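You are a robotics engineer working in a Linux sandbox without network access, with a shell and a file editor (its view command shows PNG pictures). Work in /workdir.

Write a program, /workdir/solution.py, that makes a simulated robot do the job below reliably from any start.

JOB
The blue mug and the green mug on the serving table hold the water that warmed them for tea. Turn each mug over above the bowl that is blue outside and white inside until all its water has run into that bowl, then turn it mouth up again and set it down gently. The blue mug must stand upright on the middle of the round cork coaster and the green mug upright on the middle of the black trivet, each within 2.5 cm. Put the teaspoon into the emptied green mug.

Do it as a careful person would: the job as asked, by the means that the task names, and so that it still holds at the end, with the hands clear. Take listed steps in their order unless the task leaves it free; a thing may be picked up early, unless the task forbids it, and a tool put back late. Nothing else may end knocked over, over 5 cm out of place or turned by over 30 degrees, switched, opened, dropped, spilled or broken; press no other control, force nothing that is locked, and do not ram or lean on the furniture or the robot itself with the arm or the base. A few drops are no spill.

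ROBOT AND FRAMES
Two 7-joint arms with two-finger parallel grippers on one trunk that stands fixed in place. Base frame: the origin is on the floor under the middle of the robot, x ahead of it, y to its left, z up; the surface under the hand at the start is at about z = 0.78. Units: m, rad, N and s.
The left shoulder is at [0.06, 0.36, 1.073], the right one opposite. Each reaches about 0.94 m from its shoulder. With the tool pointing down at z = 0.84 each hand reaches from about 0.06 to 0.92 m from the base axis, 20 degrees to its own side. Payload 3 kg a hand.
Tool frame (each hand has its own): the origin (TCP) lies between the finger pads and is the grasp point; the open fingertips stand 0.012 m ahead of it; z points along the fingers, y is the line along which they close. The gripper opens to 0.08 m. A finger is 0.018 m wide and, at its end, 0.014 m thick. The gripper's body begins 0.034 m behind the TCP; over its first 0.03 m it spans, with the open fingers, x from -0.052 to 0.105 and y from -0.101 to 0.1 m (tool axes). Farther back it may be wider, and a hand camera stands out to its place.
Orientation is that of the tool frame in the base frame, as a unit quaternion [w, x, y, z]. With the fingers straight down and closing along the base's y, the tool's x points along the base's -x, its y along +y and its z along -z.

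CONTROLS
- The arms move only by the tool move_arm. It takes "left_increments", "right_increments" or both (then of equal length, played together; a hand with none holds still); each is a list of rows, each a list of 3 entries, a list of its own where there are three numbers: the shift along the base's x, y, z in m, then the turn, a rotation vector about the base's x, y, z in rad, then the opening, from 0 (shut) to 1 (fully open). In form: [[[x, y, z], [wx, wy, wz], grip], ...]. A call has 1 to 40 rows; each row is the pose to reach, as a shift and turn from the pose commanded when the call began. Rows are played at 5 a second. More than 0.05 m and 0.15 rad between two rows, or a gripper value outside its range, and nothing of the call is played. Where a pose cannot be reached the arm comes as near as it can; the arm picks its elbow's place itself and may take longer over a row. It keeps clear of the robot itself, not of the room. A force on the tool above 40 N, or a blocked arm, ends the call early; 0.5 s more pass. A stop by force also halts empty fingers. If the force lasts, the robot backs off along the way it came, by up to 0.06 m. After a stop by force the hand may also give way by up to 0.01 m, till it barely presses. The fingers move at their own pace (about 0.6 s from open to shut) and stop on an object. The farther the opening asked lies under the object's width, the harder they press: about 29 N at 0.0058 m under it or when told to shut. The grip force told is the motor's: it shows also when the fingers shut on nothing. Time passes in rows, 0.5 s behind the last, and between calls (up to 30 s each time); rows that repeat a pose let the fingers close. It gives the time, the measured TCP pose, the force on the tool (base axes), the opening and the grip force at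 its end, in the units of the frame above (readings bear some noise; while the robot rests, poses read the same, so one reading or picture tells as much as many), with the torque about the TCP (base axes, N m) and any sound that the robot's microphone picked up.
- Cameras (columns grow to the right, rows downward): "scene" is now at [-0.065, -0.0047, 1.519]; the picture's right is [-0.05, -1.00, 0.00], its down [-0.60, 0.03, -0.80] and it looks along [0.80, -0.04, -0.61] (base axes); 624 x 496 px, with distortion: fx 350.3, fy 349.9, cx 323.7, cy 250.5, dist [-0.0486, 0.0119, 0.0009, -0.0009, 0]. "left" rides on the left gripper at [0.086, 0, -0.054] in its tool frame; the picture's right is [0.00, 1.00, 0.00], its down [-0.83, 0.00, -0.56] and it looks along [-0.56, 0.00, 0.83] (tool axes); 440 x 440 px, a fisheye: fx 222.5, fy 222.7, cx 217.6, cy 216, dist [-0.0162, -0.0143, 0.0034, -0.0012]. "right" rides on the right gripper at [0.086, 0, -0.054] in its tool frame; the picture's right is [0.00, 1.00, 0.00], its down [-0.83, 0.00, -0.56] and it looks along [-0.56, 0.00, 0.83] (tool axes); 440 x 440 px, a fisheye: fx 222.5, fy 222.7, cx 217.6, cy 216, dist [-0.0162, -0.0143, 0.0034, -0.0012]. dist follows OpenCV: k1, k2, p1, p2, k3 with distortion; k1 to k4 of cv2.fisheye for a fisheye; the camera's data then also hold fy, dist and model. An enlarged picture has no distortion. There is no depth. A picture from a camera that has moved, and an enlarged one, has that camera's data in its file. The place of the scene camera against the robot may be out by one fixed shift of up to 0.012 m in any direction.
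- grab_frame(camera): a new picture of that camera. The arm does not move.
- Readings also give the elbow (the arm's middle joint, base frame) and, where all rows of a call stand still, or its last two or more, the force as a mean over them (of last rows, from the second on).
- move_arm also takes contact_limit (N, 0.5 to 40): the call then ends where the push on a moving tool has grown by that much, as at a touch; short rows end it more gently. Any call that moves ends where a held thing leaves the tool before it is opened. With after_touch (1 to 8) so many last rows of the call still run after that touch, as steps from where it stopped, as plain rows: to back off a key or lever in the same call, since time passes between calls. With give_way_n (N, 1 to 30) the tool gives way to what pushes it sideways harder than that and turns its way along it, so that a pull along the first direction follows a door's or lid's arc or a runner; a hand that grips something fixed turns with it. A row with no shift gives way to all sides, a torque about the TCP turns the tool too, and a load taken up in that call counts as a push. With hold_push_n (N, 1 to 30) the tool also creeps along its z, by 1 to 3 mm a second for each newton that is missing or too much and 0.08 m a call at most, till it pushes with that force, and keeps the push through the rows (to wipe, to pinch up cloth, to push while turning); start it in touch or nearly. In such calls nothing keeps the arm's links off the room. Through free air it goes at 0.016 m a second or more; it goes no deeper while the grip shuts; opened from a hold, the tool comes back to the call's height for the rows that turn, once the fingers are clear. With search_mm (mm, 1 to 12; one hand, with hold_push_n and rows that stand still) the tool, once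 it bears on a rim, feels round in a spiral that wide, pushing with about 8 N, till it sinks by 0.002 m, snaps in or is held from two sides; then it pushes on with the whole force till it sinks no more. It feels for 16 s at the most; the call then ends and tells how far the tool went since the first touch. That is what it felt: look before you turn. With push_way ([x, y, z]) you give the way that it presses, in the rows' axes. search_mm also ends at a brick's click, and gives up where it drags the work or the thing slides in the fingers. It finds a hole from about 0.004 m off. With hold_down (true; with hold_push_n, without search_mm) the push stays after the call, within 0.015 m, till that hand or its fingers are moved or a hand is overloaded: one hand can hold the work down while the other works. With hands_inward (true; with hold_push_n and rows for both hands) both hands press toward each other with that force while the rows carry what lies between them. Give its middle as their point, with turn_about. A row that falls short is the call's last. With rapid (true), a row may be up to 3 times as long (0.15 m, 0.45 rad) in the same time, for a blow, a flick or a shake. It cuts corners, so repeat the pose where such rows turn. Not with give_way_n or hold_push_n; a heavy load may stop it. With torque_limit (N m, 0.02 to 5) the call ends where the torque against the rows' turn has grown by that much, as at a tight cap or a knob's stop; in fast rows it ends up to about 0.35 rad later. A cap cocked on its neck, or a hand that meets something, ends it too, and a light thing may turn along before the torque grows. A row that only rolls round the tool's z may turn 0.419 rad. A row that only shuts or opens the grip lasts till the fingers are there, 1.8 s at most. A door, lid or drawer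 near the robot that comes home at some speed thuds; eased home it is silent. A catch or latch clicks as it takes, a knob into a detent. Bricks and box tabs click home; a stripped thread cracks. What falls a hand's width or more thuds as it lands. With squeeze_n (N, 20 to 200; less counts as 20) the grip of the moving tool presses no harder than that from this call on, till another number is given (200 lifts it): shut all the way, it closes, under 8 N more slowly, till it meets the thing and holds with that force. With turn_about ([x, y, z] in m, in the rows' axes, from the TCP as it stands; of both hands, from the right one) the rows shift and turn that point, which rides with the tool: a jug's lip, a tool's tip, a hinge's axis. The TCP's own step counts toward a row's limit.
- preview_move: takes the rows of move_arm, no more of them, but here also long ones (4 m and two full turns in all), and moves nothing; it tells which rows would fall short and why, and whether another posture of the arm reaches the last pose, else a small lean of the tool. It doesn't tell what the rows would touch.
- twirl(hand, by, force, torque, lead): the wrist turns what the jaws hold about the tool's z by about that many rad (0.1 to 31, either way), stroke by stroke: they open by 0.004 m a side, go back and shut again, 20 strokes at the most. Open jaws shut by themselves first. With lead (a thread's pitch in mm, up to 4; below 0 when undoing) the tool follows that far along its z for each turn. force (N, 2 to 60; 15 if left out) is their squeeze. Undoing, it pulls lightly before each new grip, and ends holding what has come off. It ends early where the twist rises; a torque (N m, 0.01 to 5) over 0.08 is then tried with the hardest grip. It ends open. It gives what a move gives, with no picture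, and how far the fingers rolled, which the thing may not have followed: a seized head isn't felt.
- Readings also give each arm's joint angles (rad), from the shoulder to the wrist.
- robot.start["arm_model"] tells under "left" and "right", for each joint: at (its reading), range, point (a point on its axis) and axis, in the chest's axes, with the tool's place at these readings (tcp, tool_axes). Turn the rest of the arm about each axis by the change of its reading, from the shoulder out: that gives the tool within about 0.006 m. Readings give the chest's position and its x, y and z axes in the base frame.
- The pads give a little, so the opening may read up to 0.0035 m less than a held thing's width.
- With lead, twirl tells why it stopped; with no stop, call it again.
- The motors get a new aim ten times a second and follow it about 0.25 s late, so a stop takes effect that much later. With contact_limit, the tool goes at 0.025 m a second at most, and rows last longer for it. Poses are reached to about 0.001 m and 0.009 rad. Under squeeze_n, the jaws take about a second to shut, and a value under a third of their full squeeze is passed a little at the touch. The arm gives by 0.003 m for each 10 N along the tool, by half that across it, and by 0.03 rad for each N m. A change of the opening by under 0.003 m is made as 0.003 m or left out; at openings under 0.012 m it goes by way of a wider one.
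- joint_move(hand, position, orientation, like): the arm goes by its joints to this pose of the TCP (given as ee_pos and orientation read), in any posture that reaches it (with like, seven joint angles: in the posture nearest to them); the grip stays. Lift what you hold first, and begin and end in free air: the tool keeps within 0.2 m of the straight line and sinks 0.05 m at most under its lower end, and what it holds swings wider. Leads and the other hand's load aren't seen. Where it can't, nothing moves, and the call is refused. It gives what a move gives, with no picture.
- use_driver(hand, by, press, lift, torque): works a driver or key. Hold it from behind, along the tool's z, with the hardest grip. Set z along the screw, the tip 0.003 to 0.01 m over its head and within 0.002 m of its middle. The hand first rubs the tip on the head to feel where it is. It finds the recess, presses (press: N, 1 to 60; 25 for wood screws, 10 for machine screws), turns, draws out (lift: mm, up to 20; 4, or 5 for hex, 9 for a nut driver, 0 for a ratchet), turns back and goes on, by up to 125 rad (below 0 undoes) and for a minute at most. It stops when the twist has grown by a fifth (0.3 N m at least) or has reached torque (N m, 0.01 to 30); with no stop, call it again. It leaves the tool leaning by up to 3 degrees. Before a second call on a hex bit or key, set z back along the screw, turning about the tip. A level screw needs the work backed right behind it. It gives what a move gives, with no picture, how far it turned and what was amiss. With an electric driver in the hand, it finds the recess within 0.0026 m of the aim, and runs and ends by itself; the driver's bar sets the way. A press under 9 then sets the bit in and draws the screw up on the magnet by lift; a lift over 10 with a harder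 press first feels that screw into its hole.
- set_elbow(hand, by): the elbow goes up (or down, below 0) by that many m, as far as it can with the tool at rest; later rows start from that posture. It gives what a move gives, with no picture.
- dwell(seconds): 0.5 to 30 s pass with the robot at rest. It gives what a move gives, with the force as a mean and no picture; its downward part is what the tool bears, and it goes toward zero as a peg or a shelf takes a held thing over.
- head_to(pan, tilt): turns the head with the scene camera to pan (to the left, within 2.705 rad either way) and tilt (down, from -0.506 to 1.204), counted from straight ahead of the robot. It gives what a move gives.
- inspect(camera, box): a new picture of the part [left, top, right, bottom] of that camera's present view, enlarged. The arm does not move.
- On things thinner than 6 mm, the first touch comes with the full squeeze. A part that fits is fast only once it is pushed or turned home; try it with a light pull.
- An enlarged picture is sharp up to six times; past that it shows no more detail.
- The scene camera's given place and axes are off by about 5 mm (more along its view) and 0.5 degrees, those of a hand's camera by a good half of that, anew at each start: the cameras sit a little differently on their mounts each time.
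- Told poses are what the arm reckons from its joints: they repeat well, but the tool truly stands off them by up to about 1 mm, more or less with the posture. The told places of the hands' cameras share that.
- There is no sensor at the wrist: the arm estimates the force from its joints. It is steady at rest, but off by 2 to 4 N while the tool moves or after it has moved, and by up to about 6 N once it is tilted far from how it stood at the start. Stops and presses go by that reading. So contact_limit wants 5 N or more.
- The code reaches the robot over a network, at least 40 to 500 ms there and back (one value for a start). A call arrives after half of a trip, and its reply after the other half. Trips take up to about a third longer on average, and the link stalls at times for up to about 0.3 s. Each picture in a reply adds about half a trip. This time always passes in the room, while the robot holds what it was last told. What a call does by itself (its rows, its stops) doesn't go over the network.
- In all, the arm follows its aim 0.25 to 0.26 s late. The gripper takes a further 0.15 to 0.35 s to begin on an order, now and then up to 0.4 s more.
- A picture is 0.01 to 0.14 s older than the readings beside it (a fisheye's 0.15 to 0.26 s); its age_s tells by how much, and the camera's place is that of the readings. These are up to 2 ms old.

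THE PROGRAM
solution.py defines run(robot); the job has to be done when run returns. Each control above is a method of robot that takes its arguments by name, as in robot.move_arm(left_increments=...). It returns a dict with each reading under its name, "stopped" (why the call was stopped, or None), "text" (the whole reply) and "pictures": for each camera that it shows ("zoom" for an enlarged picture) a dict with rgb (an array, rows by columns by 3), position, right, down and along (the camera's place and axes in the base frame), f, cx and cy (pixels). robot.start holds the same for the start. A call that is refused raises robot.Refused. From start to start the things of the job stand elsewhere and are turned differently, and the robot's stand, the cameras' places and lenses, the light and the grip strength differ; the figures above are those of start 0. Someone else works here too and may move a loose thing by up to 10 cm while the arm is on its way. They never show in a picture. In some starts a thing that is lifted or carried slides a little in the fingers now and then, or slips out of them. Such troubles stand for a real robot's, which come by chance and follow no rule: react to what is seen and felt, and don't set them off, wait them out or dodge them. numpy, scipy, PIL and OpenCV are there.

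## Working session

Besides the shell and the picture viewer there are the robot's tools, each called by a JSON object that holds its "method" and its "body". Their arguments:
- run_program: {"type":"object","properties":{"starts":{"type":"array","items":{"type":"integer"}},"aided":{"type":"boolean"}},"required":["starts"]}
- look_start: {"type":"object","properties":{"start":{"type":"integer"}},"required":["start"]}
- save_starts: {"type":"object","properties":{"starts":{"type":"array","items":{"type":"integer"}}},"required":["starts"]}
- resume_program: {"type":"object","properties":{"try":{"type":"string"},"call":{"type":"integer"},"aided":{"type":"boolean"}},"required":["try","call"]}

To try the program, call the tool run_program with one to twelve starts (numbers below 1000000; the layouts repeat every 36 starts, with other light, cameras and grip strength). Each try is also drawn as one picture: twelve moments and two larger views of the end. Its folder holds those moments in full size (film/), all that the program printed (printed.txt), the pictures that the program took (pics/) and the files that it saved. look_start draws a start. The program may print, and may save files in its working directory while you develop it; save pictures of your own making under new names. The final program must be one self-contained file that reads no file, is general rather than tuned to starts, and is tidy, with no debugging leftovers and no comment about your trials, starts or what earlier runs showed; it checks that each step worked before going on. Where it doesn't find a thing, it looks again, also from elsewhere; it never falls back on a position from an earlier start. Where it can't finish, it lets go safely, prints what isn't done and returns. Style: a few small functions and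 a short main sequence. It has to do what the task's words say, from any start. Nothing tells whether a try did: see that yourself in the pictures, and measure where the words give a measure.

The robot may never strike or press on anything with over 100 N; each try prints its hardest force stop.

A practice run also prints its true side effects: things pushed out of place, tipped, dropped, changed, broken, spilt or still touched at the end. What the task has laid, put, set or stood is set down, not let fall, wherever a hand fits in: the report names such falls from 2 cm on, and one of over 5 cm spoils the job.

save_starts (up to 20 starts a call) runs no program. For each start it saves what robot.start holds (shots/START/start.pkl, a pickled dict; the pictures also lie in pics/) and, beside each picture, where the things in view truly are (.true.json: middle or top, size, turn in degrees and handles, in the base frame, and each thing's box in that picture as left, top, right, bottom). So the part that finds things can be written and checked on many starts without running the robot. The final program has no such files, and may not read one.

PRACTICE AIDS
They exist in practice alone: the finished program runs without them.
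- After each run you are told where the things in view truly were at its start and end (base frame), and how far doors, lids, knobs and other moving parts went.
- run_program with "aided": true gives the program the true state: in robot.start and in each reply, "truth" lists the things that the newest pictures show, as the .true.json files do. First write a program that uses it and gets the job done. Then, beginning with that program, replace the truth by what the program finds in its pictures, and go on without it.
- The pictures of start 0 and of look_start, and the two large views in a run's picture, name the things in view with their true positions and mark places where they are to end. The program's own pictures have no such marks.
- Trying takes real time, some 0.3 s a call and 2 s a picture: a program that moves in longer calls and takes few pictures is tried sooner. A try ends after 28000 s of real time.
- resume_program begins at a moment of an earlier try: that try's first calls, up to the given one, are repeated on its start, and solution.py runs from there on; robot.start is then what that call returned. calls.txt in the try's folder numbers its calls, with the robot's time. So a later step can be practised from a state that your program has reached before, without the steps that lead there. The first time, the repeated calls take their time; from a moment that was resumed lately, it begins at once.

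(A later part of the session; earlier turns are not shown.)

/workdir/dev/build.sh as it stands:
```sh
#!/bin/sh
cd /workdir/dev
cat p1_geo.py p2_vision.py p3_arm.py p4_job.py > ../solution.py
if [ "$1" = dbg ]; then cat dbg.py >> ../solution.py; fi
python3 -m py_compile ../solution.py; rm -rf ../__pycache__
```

```bash
cd /workdir && sh dev/build.sh dbg && wc -l dev/p*.py && cat dev/p4_job.py
```

```text
  171 dev/p1_geo.py
  192 dev/p2_vision.py
  223 dev/p3_arm.py
  427 dev/p4_job.py
  287 dev/p4_old.py
 1300 total
# ---------------------------------------------------------------- the table

Load = namedtuple("Load", "name pose")  # a held thing and its pose in the tool frame


class Table:
    """Where the things stand as last seen, and what has been done with them."""

    def __init__(self, robot):
        self.robot, self.arms = robot, (Arm(robot, "left"), Arm(robot, "right"))
        self.poses, self.unseen = {}, [*THINGS]
        self.emptied, self.spoon_in_mug = set(), False

    def crockery(self, without=None):
        """What the hands must miss, as upright cylinders (x, y, radius, top); the table comes first."""
        rows = [(0, 0, 9, TABLE)]
        for name, pose in self.poses.items():
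            if name in ROUND and name != without:
                rows.append((*pose[:2, 3], ROUND[name].radius + 0.002, pose[2, 3] + ROUND[name].height))
                if name in MATS:
                    rows.append((*carry(pose, HANDLE)[0, :2], 0.015, pose[2, 3] + 0.085))
        return np.array(rows)

    def level(self, pose):
        """The height of what a mug there stands on."""
        mats = [mat for mat in MATS.values() if mat in self.poses and apart(pose, self.poses[mat]) < ROUND[mat].radius]
        return TABLE + max((ROUND[mat].height for mat in mats), default=0)

    def match(self, view, name, middle, reach):
        """The score and the pose of the best match for a thing."""
        if name == "teaspoon":
            return find_spoon(view, middle, reach)
        level = self.poses[name][2, 3] if name in self.poses else TABLE
        score, pose = find_round(view, ROUND[name], middle, reach, level)
        if name in MATS and abs(self.level(pose) - level) > 0.001:
            return find_round(view, ROUND[name], place(pose)[:2], 0.04, self.level(pose))
        return score, pose

    def find(self, views, name, middle, reach):
        """Note a thing's pose if these views show it. At its last place less will do: it may be partly covered."""
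        last = self.poses.get(name)
        areas = [(middle, reach, 0.46)] + ([] if last is None else [(place(last)[:2], 0.03, 0.28)])
        for middle, reach, least in areas:
            score, pose = max((self.match(view, name, middle, reach) for view in views), key=lambda match: match[0])
            if score > least:
                self.poses[name] = upright(place(pose), heading(last)) if name in MATS and last is not None else pose
                return True
        return False

    def zoom(self, points, reach):
        """The head camera's enlarged views around these points, reaching that many pixels sideways."""
        self.robot.head_to(pan=0, tilt=0.72)
        whole = View(self.robot.grab_frame(camera="scene")["pictures"]["scene"])
        boxes = whole.pixels(points)[:, None] + np.outer((-1, 1), (reach, 0.8 * reach))
        return [View(self.robot.inspect(camera="scene", box=[int(edge) for edge in box.flat])["pictures"]["zoom"])
                for box in boxes]

    def overviews(self):
        """Views of the whole table: the head's, and after that each hand's from above."""
        yield self.zoom(vector(0.76, (0.33, -0.03, -0.4), TABLE + 0.03), 100)
        for arm in self.arms:
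            arm.swing(aim((0.6, 0.22 * arm.outward, HIGH), 0, 0.7), PARKED)
            view = arm.view()
            arm.park()
            yield [view]

    def survey(self):
        """Find all the things anew, with the arms out of the way."""
        self.unseen = [*THINGS]
        for arm in self.arms:
            arm.park()
        for views in self.overviews():
            self.unseen = [name for name in self.unseen if not self.find(views, name, *TABLE_TOP)]
            self.spoon_in_mug &= "teaspoon" in self.unseen
            if self.unseen == (["teaspoon"] if self.spoon_in_mug else []):
                break

    def need(self, *names):
        for name in set(names).intersection(self.unseen):
            raise Trouble(f"the {name} is nowhere to be seen")

    def look(self, view, name, handle=False):
        """Measure a thing in a hand camera's view; give how far off it was believed to be."""
        before = self.poses[name]
        if not self.find([view], name, place(before)[:2], 0.14):
            raise Trouble(f"the {name} is not where it was")
        if handle and name in MATS:
            self.poses[name] = find_handle(view, ROUND[name], self.poses[name])
        return strides(before, self.poses[name], 1, 12)

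    def send_arm(self, name, goal, options, ranges):
        """Start an arm on the best of these paths to a thing; the arm nearer the goal has the first try."""
        for arm in sorted(self.arms, key=lambda arm: norm(arm.model.shoulder - place(self.poses[goal]))):
            with suppress(OutOfReach):
                return arm, arm.enter(partial(options, arm), ranges, self.crockery(without=name))
        raise OutOfReach(f"neither arm can take the {name} where it has to go")


# ---------------------------------------------------------------- taking and laying down

def backed(tools, by):
    return tools @ frame((0, 0, -by))


def sighting(arm, tools, target, inward):
    """The tool's poses, shifted level so that its camera sees the target beside what it holds."""
    eye, ray = carry(tools, [CAMERA])[..., 0, :], tools[..., :3, :3] @ (-inward, -0.5 * arm.outward, 0.7)
    shift = target - eye - ray * (target[2] - eye[..., 2:]) / np.minimum(ray[..., 2:], -0.5)
    return frame(shift * (1, 1, 0)) @ tools


def look_past_load(arm):
    """The view of what lies around the held thing; it also shows how a mug sits in the fingers."""
    view, (name, held) = arm.view(), arm.load
    if name in MATS:
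        arm.load = Load(name, find_held_mug(view, ROUND[name], arm.pose, held))
        if norm(place(inv(arm.load.pose)) - BAR) > 0.011:
            raise Trouble(f"the {name} has slid in the fingers")
    view.hide(carry(arm.pose @ arm.load.pose, MUG_OUTLINE if name in MATS else SPOON_OUTLINE))
    return view


def pick_up(table, arm, name, grasp, widths, lift):
    """Close in on a thing, measuring it anew at each halt, take it and lift it."""
    for back, leeway in ((0.04, 0.05), (0, 0.015)):
        if table.look(arm.view(), name, handle=True) > leeway:
            raise Trouble(f"the {name} is not where the hand was going")
        tool = backed(table.poses[name] @ grasp, back)
        arm.move([tool], 0.6 if back else 0.15, touch=None if back else 7)
    if norm(place(arm.pose) - place(tool)) > 0.003:
        raise Trouble(f"the fingers met something on their way to the {name}")
    arm.fingers(0)
    if not widths[0] < arm.read("opening") < widths[1]:
        raise Trouble(f"the fingers missed the {name}")
    arm.load = Load(name, inv(grasp))
    arm.move([raised(tool, lift)], 0.4)


def let_go(arm):
    arm.load = None
    arm.fingers(OPEN)
    arm.move([backed(arm.pose, 0.06)], 0.5, strict=False)


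def lay_down(table, arm, goal, strict=True):
    """Bring the held thing over its goal, lower it gently till it touches, and let go."""
    table.poses[arm.load.name] = goal
    tool = goal @ inv(arm.load.pose)
    arm.move([raised(tool, max(place(arm.pose)[2] - place(tool)[2], 0.02)), raised(tool, 0.02)], 0.7, strict=strict)
    if strict:
        look_past_load(arm)
    tool = goal @ inv(arm.load.pose)
    arm.move([raised(tool, 0.01)], 0.3, strict=strict)
    if not arm.move([raised(tool, -0.02)], 0.07, touch=5, strict=strict) and strict:
        raise Trouble(f"the {arm.load.name} found nothing to stand on")
    let_go(arm)


def free_hands(table):
    """After a mishap: put back whatever is still held, and draw the hands away."""
    for arm in table.arms:
        with suppress(Trouble, table.robot.Refused):
            if arm.load:
                lay_down(table, arm, table.poses[arm.load.name], strict=False)
        if arm.grip < OPEN or place(arm.pose)[2] < CLEAR + 0.05:
            let_go(arm)


# ---------------------------------------------------------------- the mugs

# The ways of pouring: heading, its change, how late the tool levels out, its roll and which way,
# the mug's tilt in the end, and how far the lip stays short of the bowl's middle.
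POURS = ((-1, 1), (-0.6, 0.6), (1, 3), (2.75, np.pi), (-0.3, 1), (2.3, 2.7), (0, 0.03))
TURNS = ((-1.2, 1.2),)


def handle_grasp(dip):
    """The tool's pose on the outer bar of the handle, in the mug's frame."""
    return aim(BAR, 0, dip)


def pour_paths(table, arm, held, *manner):
    """Paths that roll a held mug over with its lowest lip above the bowl, and their costs."""
    start, swing, delay, roll, sense, turned, short = np.asarray(manner)[..., None]
    bowl = table.poses["bowl"]
    done, way = np.linspace(0, 1, 15), arm.bearing(bowl)
    level = np.arctan2(-held[..., 2, 2], held[..., 0, 2])[..., None]
    dip = level + (np.pi - turned - 2 * level) * done ** delay
    tools = aim((0, 0, 0), way + start + swing * done, dip, np.copysign(roll, sense * arm.outward) * done)
    mugs = tools @ held[..., None, :, :]
    axis = mugs[..., :3, 2]
    down = axis * axis[..., 2:] - (0, 0, 1)
    down[..., 0, :] = down[..., 1, :] * (1, 1, 0)
    down /= norm(down, axis=-1, keepdims=True)
    heel = place(mugs) + MUG_RADIUS * down
    lip = heel + MUG_HEIGHT * axis
    hand = (carry(tools, HAND[:, :3])[..., 2] - HAND[:, 3]).min(-1) + 0.01
    rise = CLEAR - np.min([lip[..., 2], heel[..., 2], hand], 0)
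    shift = place(bowl) - short[..., None] * vector(np.cos(way), np.sin(way), 0) - 0.01 * down[..., 5:6, :] - lip
    shift[..., 2] = rise
    fall = (lip[..., 2] + rise - CLEAR)[..., 6:10].max(-1)
    beyond = np.maximum((place(mugs) + shift)[..., 0].max(-1) + MUG_RADIUS - place(bowl)[0] - 0.08, 0)
    return frame(shift) @ tools, 3 * (fall + beyond + short[..., 0]) - 0.15 * turned[..., 0]


def mat_spot(table, arm, name, turn):
    """The mug's pose on the middle of its mat, with the handle that far from pointing at the arm."""
    top = raised(table.poses[MATS[name]], ROUND[MATS[name]].height)
    return upright(place(top), arm.bearing(top) + turn)


def stand_paths(table, arm, name, held, turn):
    """Paths that sight a mug's mat and stand the mug on it, and their costs."""
    middle = place(mat_spot(table, arm, name, 0))
    tool = mat_spot(table, arm, name, turn) @ inv(held)
    above = raised(tool, CLEAR + 0.01 - middle[2])
    return join(sighting(arm, above, middle, 0.7), above, tool, backed(tool, 0.06)), 0.1 * np.abs(turn)


def take_mug(table, name):
    """Take a mug by its handle, with an arm and in a posture that also suit what comes next."""
    full, mug = name not in table.emptied, table.poses[name]

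    def options(arm, dip, *manner):
        tool, held = mug @ handle_grasp(dip), inv(handle_grasp(dip))
        onward, cost = pour_paths(table, arm, held, *manner) if full else stand_paths(table, arm, name, held, *manner)
        survey = mug @ aim((-0.11, 0, 0.29), 0, 0.6) @ frame(-CAMERA)
        path = join(survey, backed(tool, 0.05), tool, raised(tool, 0.11), onward[..., 0, :, :])
        return chain(path, onward), cost + 0.3 * np.abs(dip - 0.6)

    arm, (dip, *manner) = table.send_arm(name, MATS[name], options, ((0.45, 1.2), *(POURS if full else TURNS)))
    pick_up(table, arm, name, handle_grasp(dip), (0.008, 0.02), 0.11)
    look_past_load(arm)
    return arm, manner


def pour(table, arm, manner):
    """Turn the held mug over above the bowl, and back. It is sighted past the half-tilted mug."""
    name = arm.load.name

    def options(*manner):
        return pour_paths(table, arm, arm.load.pose, *manner)

    arm.move(options(*manner)[0][:1], 0.7)
    manner = arm.choose(options, POURS, table.crockery(without=name))
    for _ in range(5):
        path = options(*manner)[0]
        arm.move(path[:3], 0.6)
        planned = arm.pose @ arm.load.pose
        off = table.look(look_past_load(arm), "bowl") + strides(planned, arm.pose @ arm.load.pose, 1, 12)
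        if off < 0.02:
            break
        arm.move(path[1::-1], 0.6)
        manner = arm.choose(options, POURS, table.crockery(without=name))
    else:
        raise Trouble("the bowl does not stay in place")
    path = options(*manner)[0]
    try:
        arm.move(path[2:], 0.5)
        arm.reading = arm.robot.dwell(seconds=2)
        turned = arm.pose
    finally:
        arm.move(path[strides(arm.pose, path, 1, 1).argmin()::-1], strict=False)
    look_past_load(arm)
    if tilt(turned @ arm.load.pose) < 2:
        raise Trouble(f"the {name} was not turned over far enough")
    table.emptied.add(name)


def set_down(table, arm):
    """Stand the held mug on the middle of its mat."""
    name = arm.load.name

    def options(turn):
        return stand_paths(table, arm, name, arm.load.pose, turn)

    for _ in range(3):
        turn, = arm.choose(options, TURNS, table.crockery(without=name))
        arm.move(options(turn)[0][:1])
        if table.look(look_past_load(arm), MATS[name]) < 0.04:
            return lay_down(table, arm, mat_spot(table, arm, name, turn))
    raise Trouble(f"the {MATS[name]} does not stay in place")


def serve(table, name):
    table.need(name, MATS[name], "bowl")
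    arm, manner = take_mug(table, name)
    if name not in table.emptied:
        pour(table, arm, manner)
    set_down(table, arm)


def is_served(table, name):
    seen = {name, MATS[name]}.isdisjoint(table.unseen)
    return name in table.emptied and seen and apart(table.poses[name], table.poses[MATS[name]]) < 0.02


# ---------------------------------------------------------------- the teaspoon

END_GRASPS = ((-0.035, -0.031), (0.8, 1.7))  # where along the spoon, and the tool's dip toward the scoop
ANY_GRASPS = ((-0.035, 0.012), (0.8, 2.3))
INSERTIONS = ((-4, 4), (-0.1, 0.35))  # the way the spoon's hollow faces, and its lean


def spoon_grasp(along, dip, flip):
    """The tool's pose on the spoon's handle, its fingertips just off the table, in the spoon's frame."""
    height = 0.001 + 0.012 * np.sin(dip) + 0.009 * np.abs(np.cos(dip))
    return aim(vector(along, 0, height), 0, dip, np.pi * (flip > 0))


def insert_paths(table, arm, held, way, lean):
    """Paths that sight the green mug and lower a held spoon to its floor, scoop first, and their costs.

    The tip is aimed past the middle, so that it still goes in if the spoon has sagged in the fingers.
    """
    mug = place(table.poses["green mug"])
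    tip = upright(mug, way) @ frame((0.016, 0, MUG_FLOOR + 0.002), vector(0, np.pi / 2 - lean, 0))
    tool = tip @ frame(-SPOON_TIP) @ inv(held)
    flat = upright(mug + (0, 0, 0.2), way) @ inv(held)
    path = join(sighting(arm, flat, mug + (0, 0, MUG_HEIGHT), 0.35), raised(tool, 0.12), tool, backed(tool, 0.06))
    return path, 0.2 * np.abs(lean - 0.25)


def take_spoon(table, goal, grasps, onward, ranges):
    """Take the spoon by its handle, with an arm and in a posture that also suit the onward paths."""

    def options(arm, along, dip, flip, *manner):
        grasp = spoon_grasp(along, dip, flip)
        tool = table.poses["teaspoon"] @ grasp
        paths, cost = onward(arm, inv(grasp), *manner)
        beyond = np.maximum(carry(tool, HAND[:10, :3])[..., 0].max(-1) - 0.82, 0)
        path = join(backed(tool, 0.13), tool, raised(tool, 0.15))
        return chain(path, paths), cost + 0.15 * np.abs(dip - 1.3) + 4 * beyond

    arm, values = table.send_arm("teaspoon", goal, options, (*grasps, (-1, 1), *ranges))
    pick_up(table, arm, "teaspoon", spoon_grasp(*values[:3]), (0.002, 0.016), 0.15)
    return arm, values[3:]


def lay_spoon_ready(table):
    """Lay the spoon on a free spot from which the arm on the green mug's side can take it there."""
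    mug = table.poses["green mug"]
    side = np.sign(place(mug)[1])

    def spot(x, y, way):
        return upright(vector(place(table.poses["trivet"])[0] + x, side * y, TABLE), -side * way)

    def options(arm, held, x, y, way):
        tool = spot(x, y, way) @ inv(held)
        gap = clearance(carry(spot(x, y, way), SPOON_OUTLINE), 0, table.crockery()[1:])
        return join(raised(tool, 0.15), tool, backed(tool, 0.06)), 30 * np.maximum(0.04 - gap, 0) - y + 0.1 * np.abs(way - 0.9)

    arm, manner = take_spoon(table, "teaspoon", ANY_GRASPS, options, ((-0.02, 0.05), (-0.1, 0.1), (0.3, 1.7)))
    lay_down(table, arm, spot(*manner))


def insert_spoon(table, arm):
    """Lower the held spoon into the green mug, and let go once it stands there."""

    def options(*manner):
        return insert_paths(table, arm, arm.load.pose, *manner)

    for _ in range(3):
        manner = arm.choose(options, INSERTIONS, table.crockery())
        arm.move(options(*manner)[0][:1])
        if table.look(look_past_load(arm), "green mug") < 0.04:
            break
    else:
        raise Trouble("the green mug does not stay in place")
    _, above, tool, _ = options(*manner)[0]
    arm.move([above])
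    arm.move([tool], 0.2, touch=5)
    if place(arm.pose)[2] > place(tool)[2] + 0.025:
        arm.move([above], 0.5)
        raise Trouble("the teaspoon met something on its way into the mug")
    let_go(arm)


def put_spoon(table):
    """Put the spoon into the green mug, and see that its handle has appeared above the rim."""
    table.need("teaspoon", "green mug")
    if "green mug" not in table.emptied:
        raise Trouble("the green mug is not empty yet")
    mouth = carry(table.poses["green mug"], [(0, 0, MUG_HEIGHT + 0.01)])
    before, = table.zoom(mouth, 60)
    try:
        arm, _ = take_spoon(table, "green mug", END_GRASPS, partial(insert_paths, table), INSERTIONS)
    except OutOfReach:
        return lay_spoon_ready(table)
    insert_spoon(table, arm)
    arm.park()
    after, = table.zoom(mouth, 60)
    if share_changed(before, after, mouth + spread(3000, (-0.055, 0.055), (-0.055, 0.055), (0, 0))) < 0.003:
        raise Trouble("the teaspoon does not show in the mug")
    table.spoon_in_mug = True


# ---------------------------------------------------------------- the job

def open_steps(table):
    """What is still to be done, in order."""
    steps = {f"empty the {name} and stand it on the {mat}": partial(serve, name=name)
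             for name, mat in MATS.items() if not is_served(table, name)}
    if not table.spoon_in_mug:
        steps["put the teaspoon into the green mug"] = put_spoon
    return steps


def attempt(table, task, step):
    try:
        step(table)
    except (Trouble, table.robot.Refused) as trouble:
        print(f"Trying to {task}: {trouble}.")
        free_hands(table)


def run(robot):
    table, tries = Table(robot), Counter()
    while True:
        attempt(table, "find the things", Table.survey)
        steps = open_steps(table)
        task = next((task for task in steps if tries[task] < TRIES), None)
        if task is None:
            break
        tries[task] += 1
        attempt(table, task, steps[task])
    print("Not done: " + "; ".join(steps) + "." if steps else "Done.")
```

```bash
cd /workdir && cat dev/p1_geo.py dev/p3_arm.py
```

```text
"""Empty both mugs into the slop bowl, stand them on their mats, put the teaspoon into the green one.

The head camera finds the things and a hand's camera measures each again before it is touched.
Mugs are held by the handle. Every motion is first tried on a model of the arm, to keep the
joints off their limits and the hand off the crockery. Poses are 4 x 4 matrices in the base frame.
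"""
from collections import Counter, namedtuple
from contextlib import suppress
from functools import partial

import cv2
import numpy as np
from numpy.linalg import inv, norm
from scipy.optimize import least_squares
from scipy.spatial.transform import Rotation

TABLE = 0.78
TABLE_TOP = (0.78, -0.04), (0.3, 0.68)  # the middle of the part that is searched, and its reach in x and y
CLEAR = TABLE + 0.105  # whatever is carried stays above this, and so above the crockery
HIGH = TABLE + 0.3  # the arms change their posture at this height
OPEN = 0.55
TRIES = 6
STRAIGHT_ELBOW = 0.5
POSTURES = ((-2, 1), (0.2, 1.3), (-1, 2), (1.5, 2.5), (-2.7, 2.7), (-0.4, 2), (-3.4, 1.9))
SWIVEL = (-1.5, 1.5)
RANDOM = np.random.default_rng(0)
PARKED = (-1.76, 0.39, 1.14, 2.08, -2.06, -0.3, -1.75)

# A round thing: its top edge, the shade inside that edge, and the colour of its outer wall.
Round = namedtuple("Round", "radius height shade wall")
ROUND = {
    "coaster": Round(0.05, 0.006, "cork", None),
    "trivet": Round(0.09, 0.018, "iron", None),
    "bowl": Round(0.074, 0.068, "white", "blue"),
    "blue mug": Round(0.0395, 0.095, "white", "blue"),
    "green mug": Round(0.0395, 0.095, "white", "green"),
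}
THINGS = (*ROUND, "teaspoon")
MATS = {"blue mug": "coaster", "green mug": "trivet"}
# A mug's frame stands on the middle of its foot, with x pointing away from the handle.
MUG_RADIUS, MUG_HEIGHT, MUG_FLOOR = 0.039, 0.095, 0.009
HANDLE = np.array([[-0.063, 0, 0.077], [-0.070, 0, 0.068], [-0.072, 0, 0.057], [-0.069, 0, 0.043]])
BAR = np.array([-0.07, 0, 0.055])  # where the handle is held
# The spoon's frame lies on the table under its middle, with x pointing to its scoop.
SPOON_TIP = np.array([0.07, 0, 0.01])
# Balls (x, y, z, radius) in the tool frame that cover the gripper's body, its camera and the wrist.
CAMERA = np.array([0.086, 0, -0.054])
HAND = np.array(
    [[0, y, z, 0.028] for y in (-0.08, -0.04, 0, 0.04, 0.08) for z in (-0.056, -0.09)]
    + [[-0.04, 0, -0.058, 0.022], [0.09, 0, -0.062, 0.022], [0.055, 0, -0.08, 0.012]]
    + [[0, y, -0.125, 0.03] for y in (-0.06, 0.06)]
    + [[0, 0, z, 0.05] for z in (-0.13, -0.19, -0.25)])


class Trouble(Exception):
    """A step did not work."""


class OutOfReach(Trouble):
    """None of the paths tried suits the arm."""


# ---------------------------------------------------------------- geometry

def vector(x, y, z):
    return np.stack(np.broadcast_arrays(x, y, z), -1).astype(float)


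def frame(at=(0, 0, 0), turn=(0, 0, 0)):
    """Poses from places and rotation vectors, in any batch shape."""
    at, turn = np.broadcast_arrays(np.array(at, float), np.array(turn, float))
    poses = np.zeros(at.shape[:-1] + (4, 4))
    poses[..., :3, :3] = Rotation.from_rotvec(turn.reshape(-1, 3).copy()).as_matrix().reshape(at.shape + (3,))
    poses[..., :3, 3], poses[..., 3, 3] = at, 1
    return poses


def upright(at, heading=0):
    return frame(at, vector(0, 0, heading))


def aim(at, heading, dip, roll=0):
    """The tool pointing along a heading, dipped below level; its camera is on top unless rolled."""
    return upright(at, heading) @ frame(turn=vector(0, np.pi / 2 + dip, 0)) @ upright((0, 0, 0), np.pi + roll)


def place(poses):
    return poses[..., :3, 3]


def heading(pose):
    return np.arctan2(pose[1, 0], pose[0, 0])


def tilt(poses):
    return np.arccos(np.clip(poses[..., 2, 2], -1, 1))


def carry(poses, points):
    """Points given in the poses' own frames, in the outer frame."""
    return np.asarray(points) @ np.swapaxes(poses[..., :3, :3], -1, -2) + poses[..., None, :3, 3]


def raised(poses, by):
    return frame(vector(0, 0, by)) @ poses


def difference(start, end):
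    """The shift and the rotation vector that lead from one pose to another."""
    turn = end[..., :3, :3] @ np.swapaxes(start[..., :3, :3], -1, -2)
    return place(end) - place(start), Rotation.from_matrix(turn.reshape(-1, 3, 3)).as_rotvec().reshape(turn.shape[:-1])


def blend(start, end, part):
    shift, turn = difference(start, end)
    poses = frame(turn=turn * part) @ start
    poses[..., :3, 3] = place(start) + shift * part
    return poses


def strides(start, end, length, angle):
    """How many steps of at most that length and angle lead from one pose to another."""
    shift, turn = difference(start, end)
    return np.maximum(norm(shift, axis=-1) / length, norm(turn, axis=-1) / angle)


def paced(path, speed):
    """Poses along a path, one for each row of a move, that start and end softly."""
    marks = np.cumsum(np.r_[0, strides(path[:-1], path[1:], 0.03 * speed, 0.12 * speed) + 1e-6])
    rows = np.arange(1, int(marks[-1]) + 4)
    done = np.cumsum(np.minimum(np.minimum(rows, rows[::-1]), 3))
    at = np.interp(done / done[-1] * marks[-1], marks, np.arange(len(path)))
    leg = np.minimum(at.astype(int), len(path) - 2)
    return blend(path[leg], path[leg + 1], (at - leg)[:, None])


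def overhead(poses):
    """The poses taken up high, and back from the tall things at the table's far side."""
    return frame(vector(np.minimum(0.7 - place(poses)[..., 0], 0), 0, HIGH - place(poses)[..., 2])) @ poses


def join(*poses):
    """Paths from their poses in turn, in any batch shape."""
    return np.stack(np.broadcast_arrays(*poses), -3)


def chain(*paths):
    """Paths one after the other, in any batch shape."""
    return join(*(pose for path in paths for pose in np.moveaxis(path, -3, 0)))


def circle(radius, z=0, count=48):
    angle = np.linspace(0, 2 * np.pi, count, endpoint=False)
    return vector(radius * np.cos(angle), radius * np.sin(angle), z)


def apart(one, other):
    """The level distance between two poses."""
    return norm((place(one) - place(other))[..., :2], axis=-1)


def spread(count, *ranges):
    """Rows of values scattered over the given ranges."""
    return RANDOM.uniform(*np.transpose(ranges), (count, len(ranges)))


MUG_OUTLINE = np.r_[circle(MUG_RADIUS + 0.002), circle(MUG_RADIUS + 0.002, MUG_HEIGHT)]
SPOON_OUTLINE = circle(1, 0.007, 16) * (0.055, 0.02, 1) + (0.02, 0, 0)
PAD_OUTLINE = vector(5, (40.3, 50.7, 51.1, 41, 34.7, 35.5), (12.4, 12.5, -1.9, -11.8, -11.6, 1)) / 1000


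# ---------------------------------------------------------------- the arms

def from_axes(at, axes):
    pose = frame(at)
    pose[:3, :3] = np.transpose(axes)
    return pose


def clearance(centres, radii, crockery):
    """The least gap between balls and upright cylinders (x, y, radius, top)."""
    x, y, z = np.moveaxis(centres[..., None], -2, 0)
    out, up = np.hypot(x - crockery[:, 0], y - crockery[:, 1]) - crockery[:, 2], z - crockery[:, 3]
    gaps = np.where((out > 0) & (up > 0), np.hypot(out, up), np.maximum(out, up))
    return (gaps.min(-1) - radii).min(-1)


class Model:
    """An arm's joints, for trying out whole batches of paths before one of them is driven."""

    def __init__(self, start, side):
        told = start["arm_model"][side]
        chest = from_axes(start["chest position"], start["chest axes"])
        self.zero, self.tool = np.array(told["at"]), chest @ from_axes(told["tcp"], told["tool_axes"])
        self.points, self.axes = carry(chest, told["point"]), np.array(told["axis"]) @ chest[:3, :3].T
        self.shoulder = self.points[0]
        self.low, self.high = np.transpose(told["range"])
        self.low[3] = STRAIGHT_ELBOW
        self.twists = np.zeros((7, 4, 4))
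        self.twists[:, :3, :3] = np.cross(np.eye(3), self.axes[:, None])
        self.twists[:, :3, 3] = np.cross(self.points, self.axes)

    def forward(self, joints):
        """The tool's pose, a point and the axis of each joint, and how each joint moves the tool."""
        links = [np.broadcast_to(np.eye(4), (len(joints), 4, 4))]
        for twist, angle in zip(self.twists, (joints - self.zero).T[..., None, None]):
            links.append(links[-1] @ (np.eye(4) + np.sin(angle) * twist + (1 - np.cos(angle)) * (twist @ twist)))
        turns = np.stack(links[1:], 1)
        points = np.einsum("njab,jb->nja", turns[..., :3, :3], self.points) + place(turns)
        axes = np.einsum("njab,jb->nja", turns[..., :3, :3], self.axes)
        tool = links[-1] @ self.tool
        return tool, points, axes, np.concatenate([np.cross(axes, place(tool)[:, None] - points), 0.3 * axes], 2)

    def toward(self, joints, goals):
        """One least-motion step of the joints toward the goals."""
        tool, _, _, rates = self.forward(joints)
        shift, turn = difference(tool, goals)
        errors = np.concatenate([shift, 0.3 * turn], 1)[..., None]
        step = (rates @ np.linalg.solve(np.swapaxes(rates, 1, 2) @ rates + 1e-4 * np.eye(6), errors))[..., 0]
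        return joints + step / np.maximum(1, np.abs(step).max(1, keepdims=True) / 0.5)

    def reach(self, joints, goals):
        """Postures near these that reach the goals, as far as there are any."""
        for _ in range(20):
            joints = np.clip(self.toward(joints, goals), self.low + 0.2, self.high - 0.2)
        return self.toward(joints, goals)

    def swivel(self, joints, goals, by):
        """The postures with the elbow swung on by a little, the tool staying at the goals."""
        rates = self.forward(joints)[3]
        slack = np.stack([(-1) ** i * np.linalg.det(np.delete(rates, i, 1)) for i in range(7)], 1)
        return self.toward(joints + slack * (by / (norm(slack, axis=1) + 1e-12))[:, None], goals)

    def room(self, joints, goals, crockery):
        """How far postures are from trouble: in rad from a joint's limit, in dm from a thing."""
        tool, points, axes, rates = self.forward(joints)
        shift, turn = difference(tool, goals)
        agility = np.abs(np.linalg.eigvalsh(np.swapaxes(rates, 1, 2) @ rates)[:, 0]) ** 0.5
        elbow, wrist = points[:, 3], points[:, 5]
        arm = np.stack([wrist + 0.06 * axes[:, 5], wrist - 0.06 * axes[:, 5], 0.6 * wrist + 0.4 * elbow], 1)
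        return np.min([np.minimum(joints - self.low, self.high - joints).min(1),
                       5 * agility - 0.08,
                       1 - 200 * norm(shift, axis=1) - 50 * norm(turn, axis=1),
                       10 * clearance(carry(goals, HAND[:, :3]), HAND[:, 3], crockery) + 0.1,
                       10 * clearance(arm, 0.065, crockery),
                       5 * (elbow[:, 1] * np.sign(self.shoulder[1]) - 0.18)], 0)

    def follow(self, joints, paths, swivels, crockery):
        """The least room along each path; the elbow swivels where a path repeats a pose.

        Where there is no room, the value lies the farther below zero the sooner the path fails.
        """
        joints = np.array(np.broadcast_to(joints, (len(paths), 7)))
        room = self.room(joints, paths[:, 0], crockery)
        for leg in range(1, paths.shape[1]):
            alive = room > 0
            room[~alive] -= 0.1
            if not alive.any():
                continue
            start, end = paths[alive, leg - 1], paths[alive, leg]
            pause = np.array_equal(start, end)
            count = 6 if pause else int(strides(start, end, 0.04, 0.15).max()) + 1
            for part in np.linspace(0, 1, count + 1)[1:]:
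                goals, before = blend(start, end, part), joints[alive]
                after = self.swivel(before, goals, swivels[alive] / count) if pause else self.toward(before, goals)
                joints[alive] = after = self.toward(after, goals)
                whirl = np.abs(after - before).max(1)
                room[alive] = np.min([room[alive], self.room(after, goals, crockery), 0.65 - whirl], 0)
        return room


def search(rate, ranges):
    """Ever finer random search for values with ample room and little cost; it starts over while room is scant.

    rate takes a row of trial values for each range, and gives their rooms and costs.
    """
    (low, high), count = np.transpose(ranges), 40 * len(ranges)
    best, most = None, 0.08
    for _ in range(3):
        values = spread(6 * count, *ranges)
        for scatter in (0.15, 0.1, 0.07, 0.05, 0.03, 0.02, 0):
            room, cost = rate(values.T)
            order = np.argsort(np.where(room > 0, cost - 0.3 * np.log(np.clip(room, 1e-6, 0.35)), 9 - room))
            leaders = values[order[:count // 10]]
            offspring = RANDOM.normal(RANDOM.choice(leaders, count), scatter * (high - low))
            values = np.r_[leaders, np.clip(offspring, low, high)]
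        if room[order[0]] > most:
            best, most = leaders[0], room[order[0]]
        if most > 0.15:
            break
    if best is None:
        raise OutOfReach("the arm has no room for that")
    return best


class Arm:
    """An arm of the robot with its latest readings."""

    def __init__(self, robot, side):
        self.robot, self.side, self.model = robot, side, Model(robot.start, side)
        self.outward = np.sign(self.model.shoulder[1])
        self.reading, self.grip = robot.start, OPEN
        self.load = None
        self.mount_error = find_mount_error(View(robot.start["pictures"][side]), self.pose)

    def read(self, name):
        return np.array(self.reading[f"{self.side}_{name}"])

    @property
    def pose(self):
        return frame(self.read("ee_pos"), Rotation.from_quat(np.roll(self.read("orientation"), -1)).as_rotvec())

    def bearing(self, pose):
        """The heading from the shoulder to a pose."""
        way = place(pose) - self.model.shoulder
        return np.arctan2(way[..., 1], way[..., 0])

    def view(self):
        return View(self.robot.grab_frame(camera=self.side)["pictures"][self.side], self.pose[:3, :3] @ self.mount_error)

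    def choose(self, options, ranges, crockery):
        """The values for which options gives the best path from here; the elbow is set for it."""
        joints = self.read("joint angles")[None]
        here = self.model.forward(joints)[0]

        def rate(values):
            paths, cost = options(*values[1:])
            room = self.model.follow(joints, chain(here, here, paths), values[0], crockery)
            return room, cost + 0.05 * np.abs(values[0])

        swivel, *values = search(rate, (SWIVEL, *ranges))
        hops = round(abs(swivel) / 0.3)
        for _ in range(hops):
            joints = self.model.swivel(joints, here, swivel / hops)
            self.swing(here[0], joints[0])
        return values

    def enter(self, options, ranges, crockery):
        """Like choose, but in any posture: the arm takes it high up and goes to the start of the path."""

        def rate(values):
            paths, cost = options(*values[8:])
            above = overhead(paths[:, :1])
            room = self.model.follow(self.model.reach(values[:7].T, above[:, 0]), chain(above, paths), values[7], crockery)
            return room, cost + 0.05 * np.abs(values[7])

        values = search(rate, (*POSTURES, SWIVEL, *ranges))
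        start = options(*values[8:])[0][:1]
        self.rise()
        self.swing(overhead(start)[0], self.model.reach(values[None, :7], overhead(start))[0])
        self.move(start)
        return values[8:]

    def rise(self):
        if place(self.pose)[2] < HIGH - 0.02:
            self.move([overhead(self.pose)], strict=False)

    def swing(self, pose, posture):
        """Go to a pose by the joints."""
        orientation = np.roll(Rotation.from_matrix(pose[:3, :3]).as_quat(), 1)
        self.reading = self.robot.joint_move(hand=self.side, position=place(pose).tolist(),
                                             orientation=orientation.tolist(), like=list(map(float, posture)))

    def park(self):
        pose = aim((0.6, 0.6 * self.outward, HIGH), 0, 0.6)
        if apart(self.pose, pose) > 0.02:
            self.rise()
            self.swing(pose, PARKED)

    def play(self, shifts, turns, **options):
        rows = [[shift.tolist(), turn.tolist(), self.grip] for shift, turn in zip(shifts, turns)]
        self.reading = self.robot.move_arm(**{f"{self.side}_increments": rows}, **options)

    def fingers(self, grip):
        self.grip = grip
        self.play(np.zeros((4, 3)), np.zeros((4, 3)))

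    def move(self, path, speed=1.0, touch=None, strict=True):
        """Drive through the poses of a path. With touch (N), tell whether a touch ended it."""
        poses = paced(np.concatenate([[self.pose], path]), speed)
        for batch in np.array_split(poses, (len(poses) + 39) // 40):
            self.play(*difference(self.pose, batch), **({"contact_limit": touch} if touch else {}))
            if self.load and self.read("opening") < 0.002:
                name, self.load = self.load.name, None
                raise Trouble(f"the {name} has slipped out of the fingers")
            if self.reading["stopped"]:
                if touch or not strict:
                    return True
                raise Trouble(f"the {self.side} arm was stopped: {self.reading['stopped']}")
            if strict and strides(self.pose, batch[-1], 0.012, 0.08) > 1:
                raise Trouble(f"the {self.side} arm falls short")
        return False
```

```bash
cd /workdir && cat dev/p2_vision.py
```

```text
# ---------------------------------------------------------------- seeing

def ramp(values, low, high):
    return np.clip((values - low) / (high - low), 0, 1)


class View:
    """A picture, as maps of shades that are measured against the table's wood."""

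    def __init__(self, picture, off=0):
        self.camera = picture
        self.eye = np.array(picture["position"]) + off
        logs = np.log(cv2.GaussianBlur(picture["rgb"].astype(np.float32), (0, 0), 0.6) + 6)
        colour = np.dstack([logs[..., 2] - logs[..., 0], logs[..., 1] - logs[..., 0], logs.mean(2)])
        self.maps = {"colour": colour}
        table = self.sample("colour", spread(3000, (0.58, 0.95), (-0.55, 0.4), (TABLE, TABLE)))
        wood = table[(table[:, 0] < -0.4) & (table[:, 1] < -0.1)]
        if len(wood) < 20:
            raise Trouble("the table is not in view")
        colour -= np.median(wood, 0)
        cold, leafy, light = np.moveaxis(colour, 2, 0)
        blue, green = ramp(cold, 0.8, 1.1), ramp(leafy - 0.45 * cold, 0.1, 0.35)
        white = ramp(cold, 0.15, 0.45) * (1 - blue) * (1 - green) * ramp(light, -0.9, -0.5)
        coloured = blue + green > 0.3
        self.maps.update(blue=blue, green=green, white=white,
                         cork=np.where(coloured | (cold > 0.3), np.nan, light / 0.3),
                         iron=np.where(coloured | (cold > 0.3) & (light > 0), np.nan, -light / 0.5))

    def pixels(self, points):
        cam = self.camera
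        x, y, z = ((points - self.eye) @ np.array(cam[axis]) for axis in ("right", "down", "along"))
        k = cam.get("dist", np.zeros(5))
        if cam.get("model") == "fisheye":
            off = np.hypot(x, y) + 1e-9
            t = np.arctan2(off, z)
            gain = np.where(t < 1.1, t * (1 + k[0] * t**2 + k[1] * t**4 + k[2] * t**6 + k[3] * t**8), 9) / off
            x, y = x * gain, y * gain
        else:
            x, y = x / np.maximum(z, 1e-3), y / np.maximum(z, 1e-3)
            r = x * x + y * y
            gain = 1 + k[0] * r + k[1] * r**2 + k[4] * r**3
            x, y = (x * gain + 2 * k[2] * x * y + k[3] * (r + 2 * x * x),
                    y * gain + 2 * k[3] * x * y + k[2] * (r + 2 * y * y))
        return np.stack([cam["cx"] + cam["f"] * x, cam["cy"] + cam.get("fy", cam["f"]) * y], -1)

    def sample(self, shade, points):
        """The shade where these points appear; NaN where they are out of sight."""
        image = self.maps[shade]
        at = self.pixels(points).astype(np.float32).reshape(-1, points.shape[-2], 2)
        values = cv2.remap(image, at, None, cv2.INTER_LINEAR, borderValue=(np.nan,) * 3)
        return values.reshape(points.shape[:-1] + image.shape[2:])

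    def hide(self, points):
        """Blank the part of the picture that a body with these corners covers."""
        mask = np.zeros(self.maps["white"].shape, np.uint8)
        cv2.fillConvexPoly(mask, cv2.convexHull(self.pixels(points).astype(np.int32)), 1)
        for image in self.maps.values():
            image[mask > 0] = np.nan


def find_mount_error(view, tool):
    """How far a hand's camera sits off its told place, in the tool frame, from where the open black pads show."""
    edge = np.concatenate(np.linspace(PAD_OUTLINE, np.roll(PAD_OUTLINE, 1, 0), 5))
    rings = [edge + part * (edge - edge.mean(0)) for part in (-0.07, 0.07)]
    pads, error = np.array([np.r_[ring, ring * (1, -1, 1)] for ring in rings]), np.zeros(3)
    for reach in (0.009, 0.003, 0.001):
        errors = error + spread(4000, *[(-reach, reach)] * 3)
        inside, outside = view.sample("colour", carry(tool, pads[:, None] - errors[:, None]))[..., 2]
        error = errors[np.clip(outside - inside, -0.4, 0.4).mean(1).argmax()]
    return error


def level_grid(middle, reach, step, z):
    """A grid of points on a level, reaching that far in x and y from the middle."""
    x, y = (np.arange(-r, r, step) + m for m, r in zip(middle, np.broadcast_to(reach, 2)))
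    return vector(x[:, None], y, z)


def spot_round(view, thing, middle, reach, level, step=0.002):
    """The score and place of the best match for a round thing's top edge within reach."""
    pad = round((thing.radius + 0.012) / step)
    grid = level_grid(middle, np.add(reach, pad * step), step, level + thing.height)
    rows, columns = np.subtract(grid.shape[:2], 2 * pad)

    def around(image, radius):
        offsets = np.round(circle(radius, count=32)[:, :2] / step).astype(int) + pad
        return np.array([image[i:i + rows, j:j + columns] for i, j in offsets])

    shade = view.sample(thing.shade, grid)
    contrast = around(shade, thing.radius - 0.005) - around(shade, thing.radius + 0.005)
    score = np.nan_to_num(np.clip(contrast, -1, 1)).mean(0)
    if thing.wall and (thing.radius < 0.05 or norm(view.eye[:2] - middle) > 0.35):
        wall = np.nan_to_num(around(view.sample(thing.wall, grid), thing.radius + 0.005)).mean(0)
        score *= ramp(wall, 0, 0.12)
    i, j = np.unravel_index(score.argmax(), score.shape)
    return score[i, j], grid[i + pad, j + pad]


def fit_edge(view, thing, top, freedoms=2):
    """Fit a thing's top edge to the picture; top gives its pose for so many offsets, in m.

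    Gives the fitted pose and the share of the circle along which the edge shows.
    """
    spokes, offsets = circle(1, count=72), np.zeros(freedoms)

    def misses(offsets, rays):
        pose = top(*offsets)
        hits = view.eye + rays * ((place(pose) - view.eye) @ pose[:3, 2] / (rays @ pose[:3, 2]))[:, None]
        return np.r_[0.05 * offsets, norm(hits - place(pose), axis=1) - thing.radius]

    for window in (0.012, 0.007, 0.005):
        points = carry(top(*offsets), spokes[:, None] * (thing.radius + np.linspace(-window, window, 41))[:, None])
        profile = view.sample(thing.shade, points) - (view.sample(thing.wall, points) if thing.wall else 0)
        drop = np.nan_to_num(profile[:, :-12] - profile[:, 12:])
        found = drop.max(1) > 0.3
        if found.sum() < 10:
            return top(*offsets), 0.0
        weight = np.maximum(drop - 0.7 * drop.max(1, keepdims=True), 0)[found, :, None]
        rays = (weight * points[found, 6:-6]).sum(1) / weight.sum(1) - view.eye
        fit = least_squares(misses, offsets, bounds=(-0.02, 0.02), loss="cauchy", f_scale=0.002, args=(rays,))
        offsets = fit.x
    return top(*offsets), np.sum(np.abs(fit.fun[freedoms:]) < 0.003) / len(spokes)


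def find_round(view, thing, middle, reach, level):
    """The score and the pose of a round thing that stands on a level."""
    score, at = spot_round(view, thing, middle, reach, level)
    sunk = 0 if thing.wall else thing.height / 4  # a mat's near side looks like its top, so its edge shows lower there
    across = np.cross(at - view.eye, (0, 0, 1))
    top, share = fit_edge(view, thing, lambda x, y: frame(at + (x, y, -sunk), across / norm(across) * sunk / thing.radius))
    return min(score, share), upright((*place(top)[:2], level))


def find_handle(view, thing, mug):
    """The mug's pose with its heading, from where the handle stands out of its outline."""
    headings = np.radians(np.arange(-180, 180, 1.5))
    poses = upright(place(mug), headings)
    left, middle, right = (view.sample(thing.wall, carry(poses, HANDLE + (0, y, 0))) for y in (-0.011, 0, 0.011))
    score = np.nan_to_num(middle - np.maximum(left, right)).clip(0).mean(1)
    if score.max() < 0.15:
        raise Trouble("the mug's handle does not show")
    ways = np.exp(1j * headings)
    weight = np.maximum(score - score.max() / 2, 0) * (np.abs(ways - ways[score.argmax()]) < 0.4)
    return upright(place(mug), np.angle(weight @ ways))


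def find_held_mug(view, thing, tool, held):
    """The mug's pose in the tool frame, from its rim: it may have slid in the fingers, and swung about them."""

    def rim(slide, swing, x, y, z, sag):
        return tool @ frame(turn=(0, swing + sag / 0.05, 0)) @ held @ frame((x, y, z + MUG_HEIGHT - slide))

    fits = [fit_edge(view, thing, partial(rim, slide, swing), 4) for slide in (0, 0.018) for swing in (0, -0.2, 0.2)]
    top, share = max(fits, key=lambda fit: fit[1] - strides(fit[0], rim(*np.zeros(6)), 0.3, 3))
    if share < 0.4:
        raise Trouble("the mug does not show in the hand")
    return inv(tool) @ top @ frame((0, 0, -MUG_HEIGHT))


def find_spoon(view, middle, reach, step=0.002):
    """The score and pose of the best match for a spoon's outline with bare wood around it."""
    pad = round(0.085 / step)
    grid = level_grid(middle, np.add(reach, pad * step), step, TABLE + 0.006)
    colour = view.sample("colour", grid)
    seen = np.isfinite(colour[..., 0])
    levels = np.clip(np.nan_to_num(colour) * 80 + 128, 0, 255).astype(np.uint8)
    change = (levels.astype(np.float32) - cv2.medianBlur(levels, 2 * round(0.03 / step) + 1)) / 80
    odd = ramp(np.hypot(change[..., 0] / 0.3, change[..., 2] / 0.8), 0.25, 0.8) * seen
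    foreign = np.where(seen, np.maximum(odd, ramp(colour[..., 0], 0.25, 0.5)), 0.5)
    window = level_grid((step / 2,) * 2, pad * step + step / 2 - 1e-6, step, 0)

    def mean_over(image, part):
        return cv2.filter2D(image.astype(np.float32), -1, (part / part.sum()).astype(np.float32))[pad:-pad, pad:-pad]

    best = (-1, None)
    for way in np.radians(np.arange(0, 360, 4)):
        x, y, _ = np.moveaxis(carry(upright((0, 0, 0), -way), window), -1, 0)
        scoop = np.hypot((x - 0.047) / 0.023, y / 0.0145)
        stem = np.maximum(np.abs(x + 0.023) - 0.044, np.abs(y))
        body = np.minimum(mean_over(odd, 1.0 * (scoop < 1)), mean_over(odd, ramp(stem, 0.004, 0.002)))
        score = body - mean_over(foreign, 1.0 * ((scoop > 1.25) & (stem > 0.007) & ((scoop < 1.7) | (stem < 0.014))))
        i, j = np.unravel_index(score.argmax(), score.shape)
        if score[i, j] > best[0]:
            best = (score[i, j], upright((*grid[i + pad, j + pad, :2], TABLE), way))
    return best


def share_changed(before, after, points):
    """The share of these points that look different in two views."""
    return np.mean(norm(after.sample("colour", points) - before.sample("colour", points), axis=-1) > 0.2)
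```

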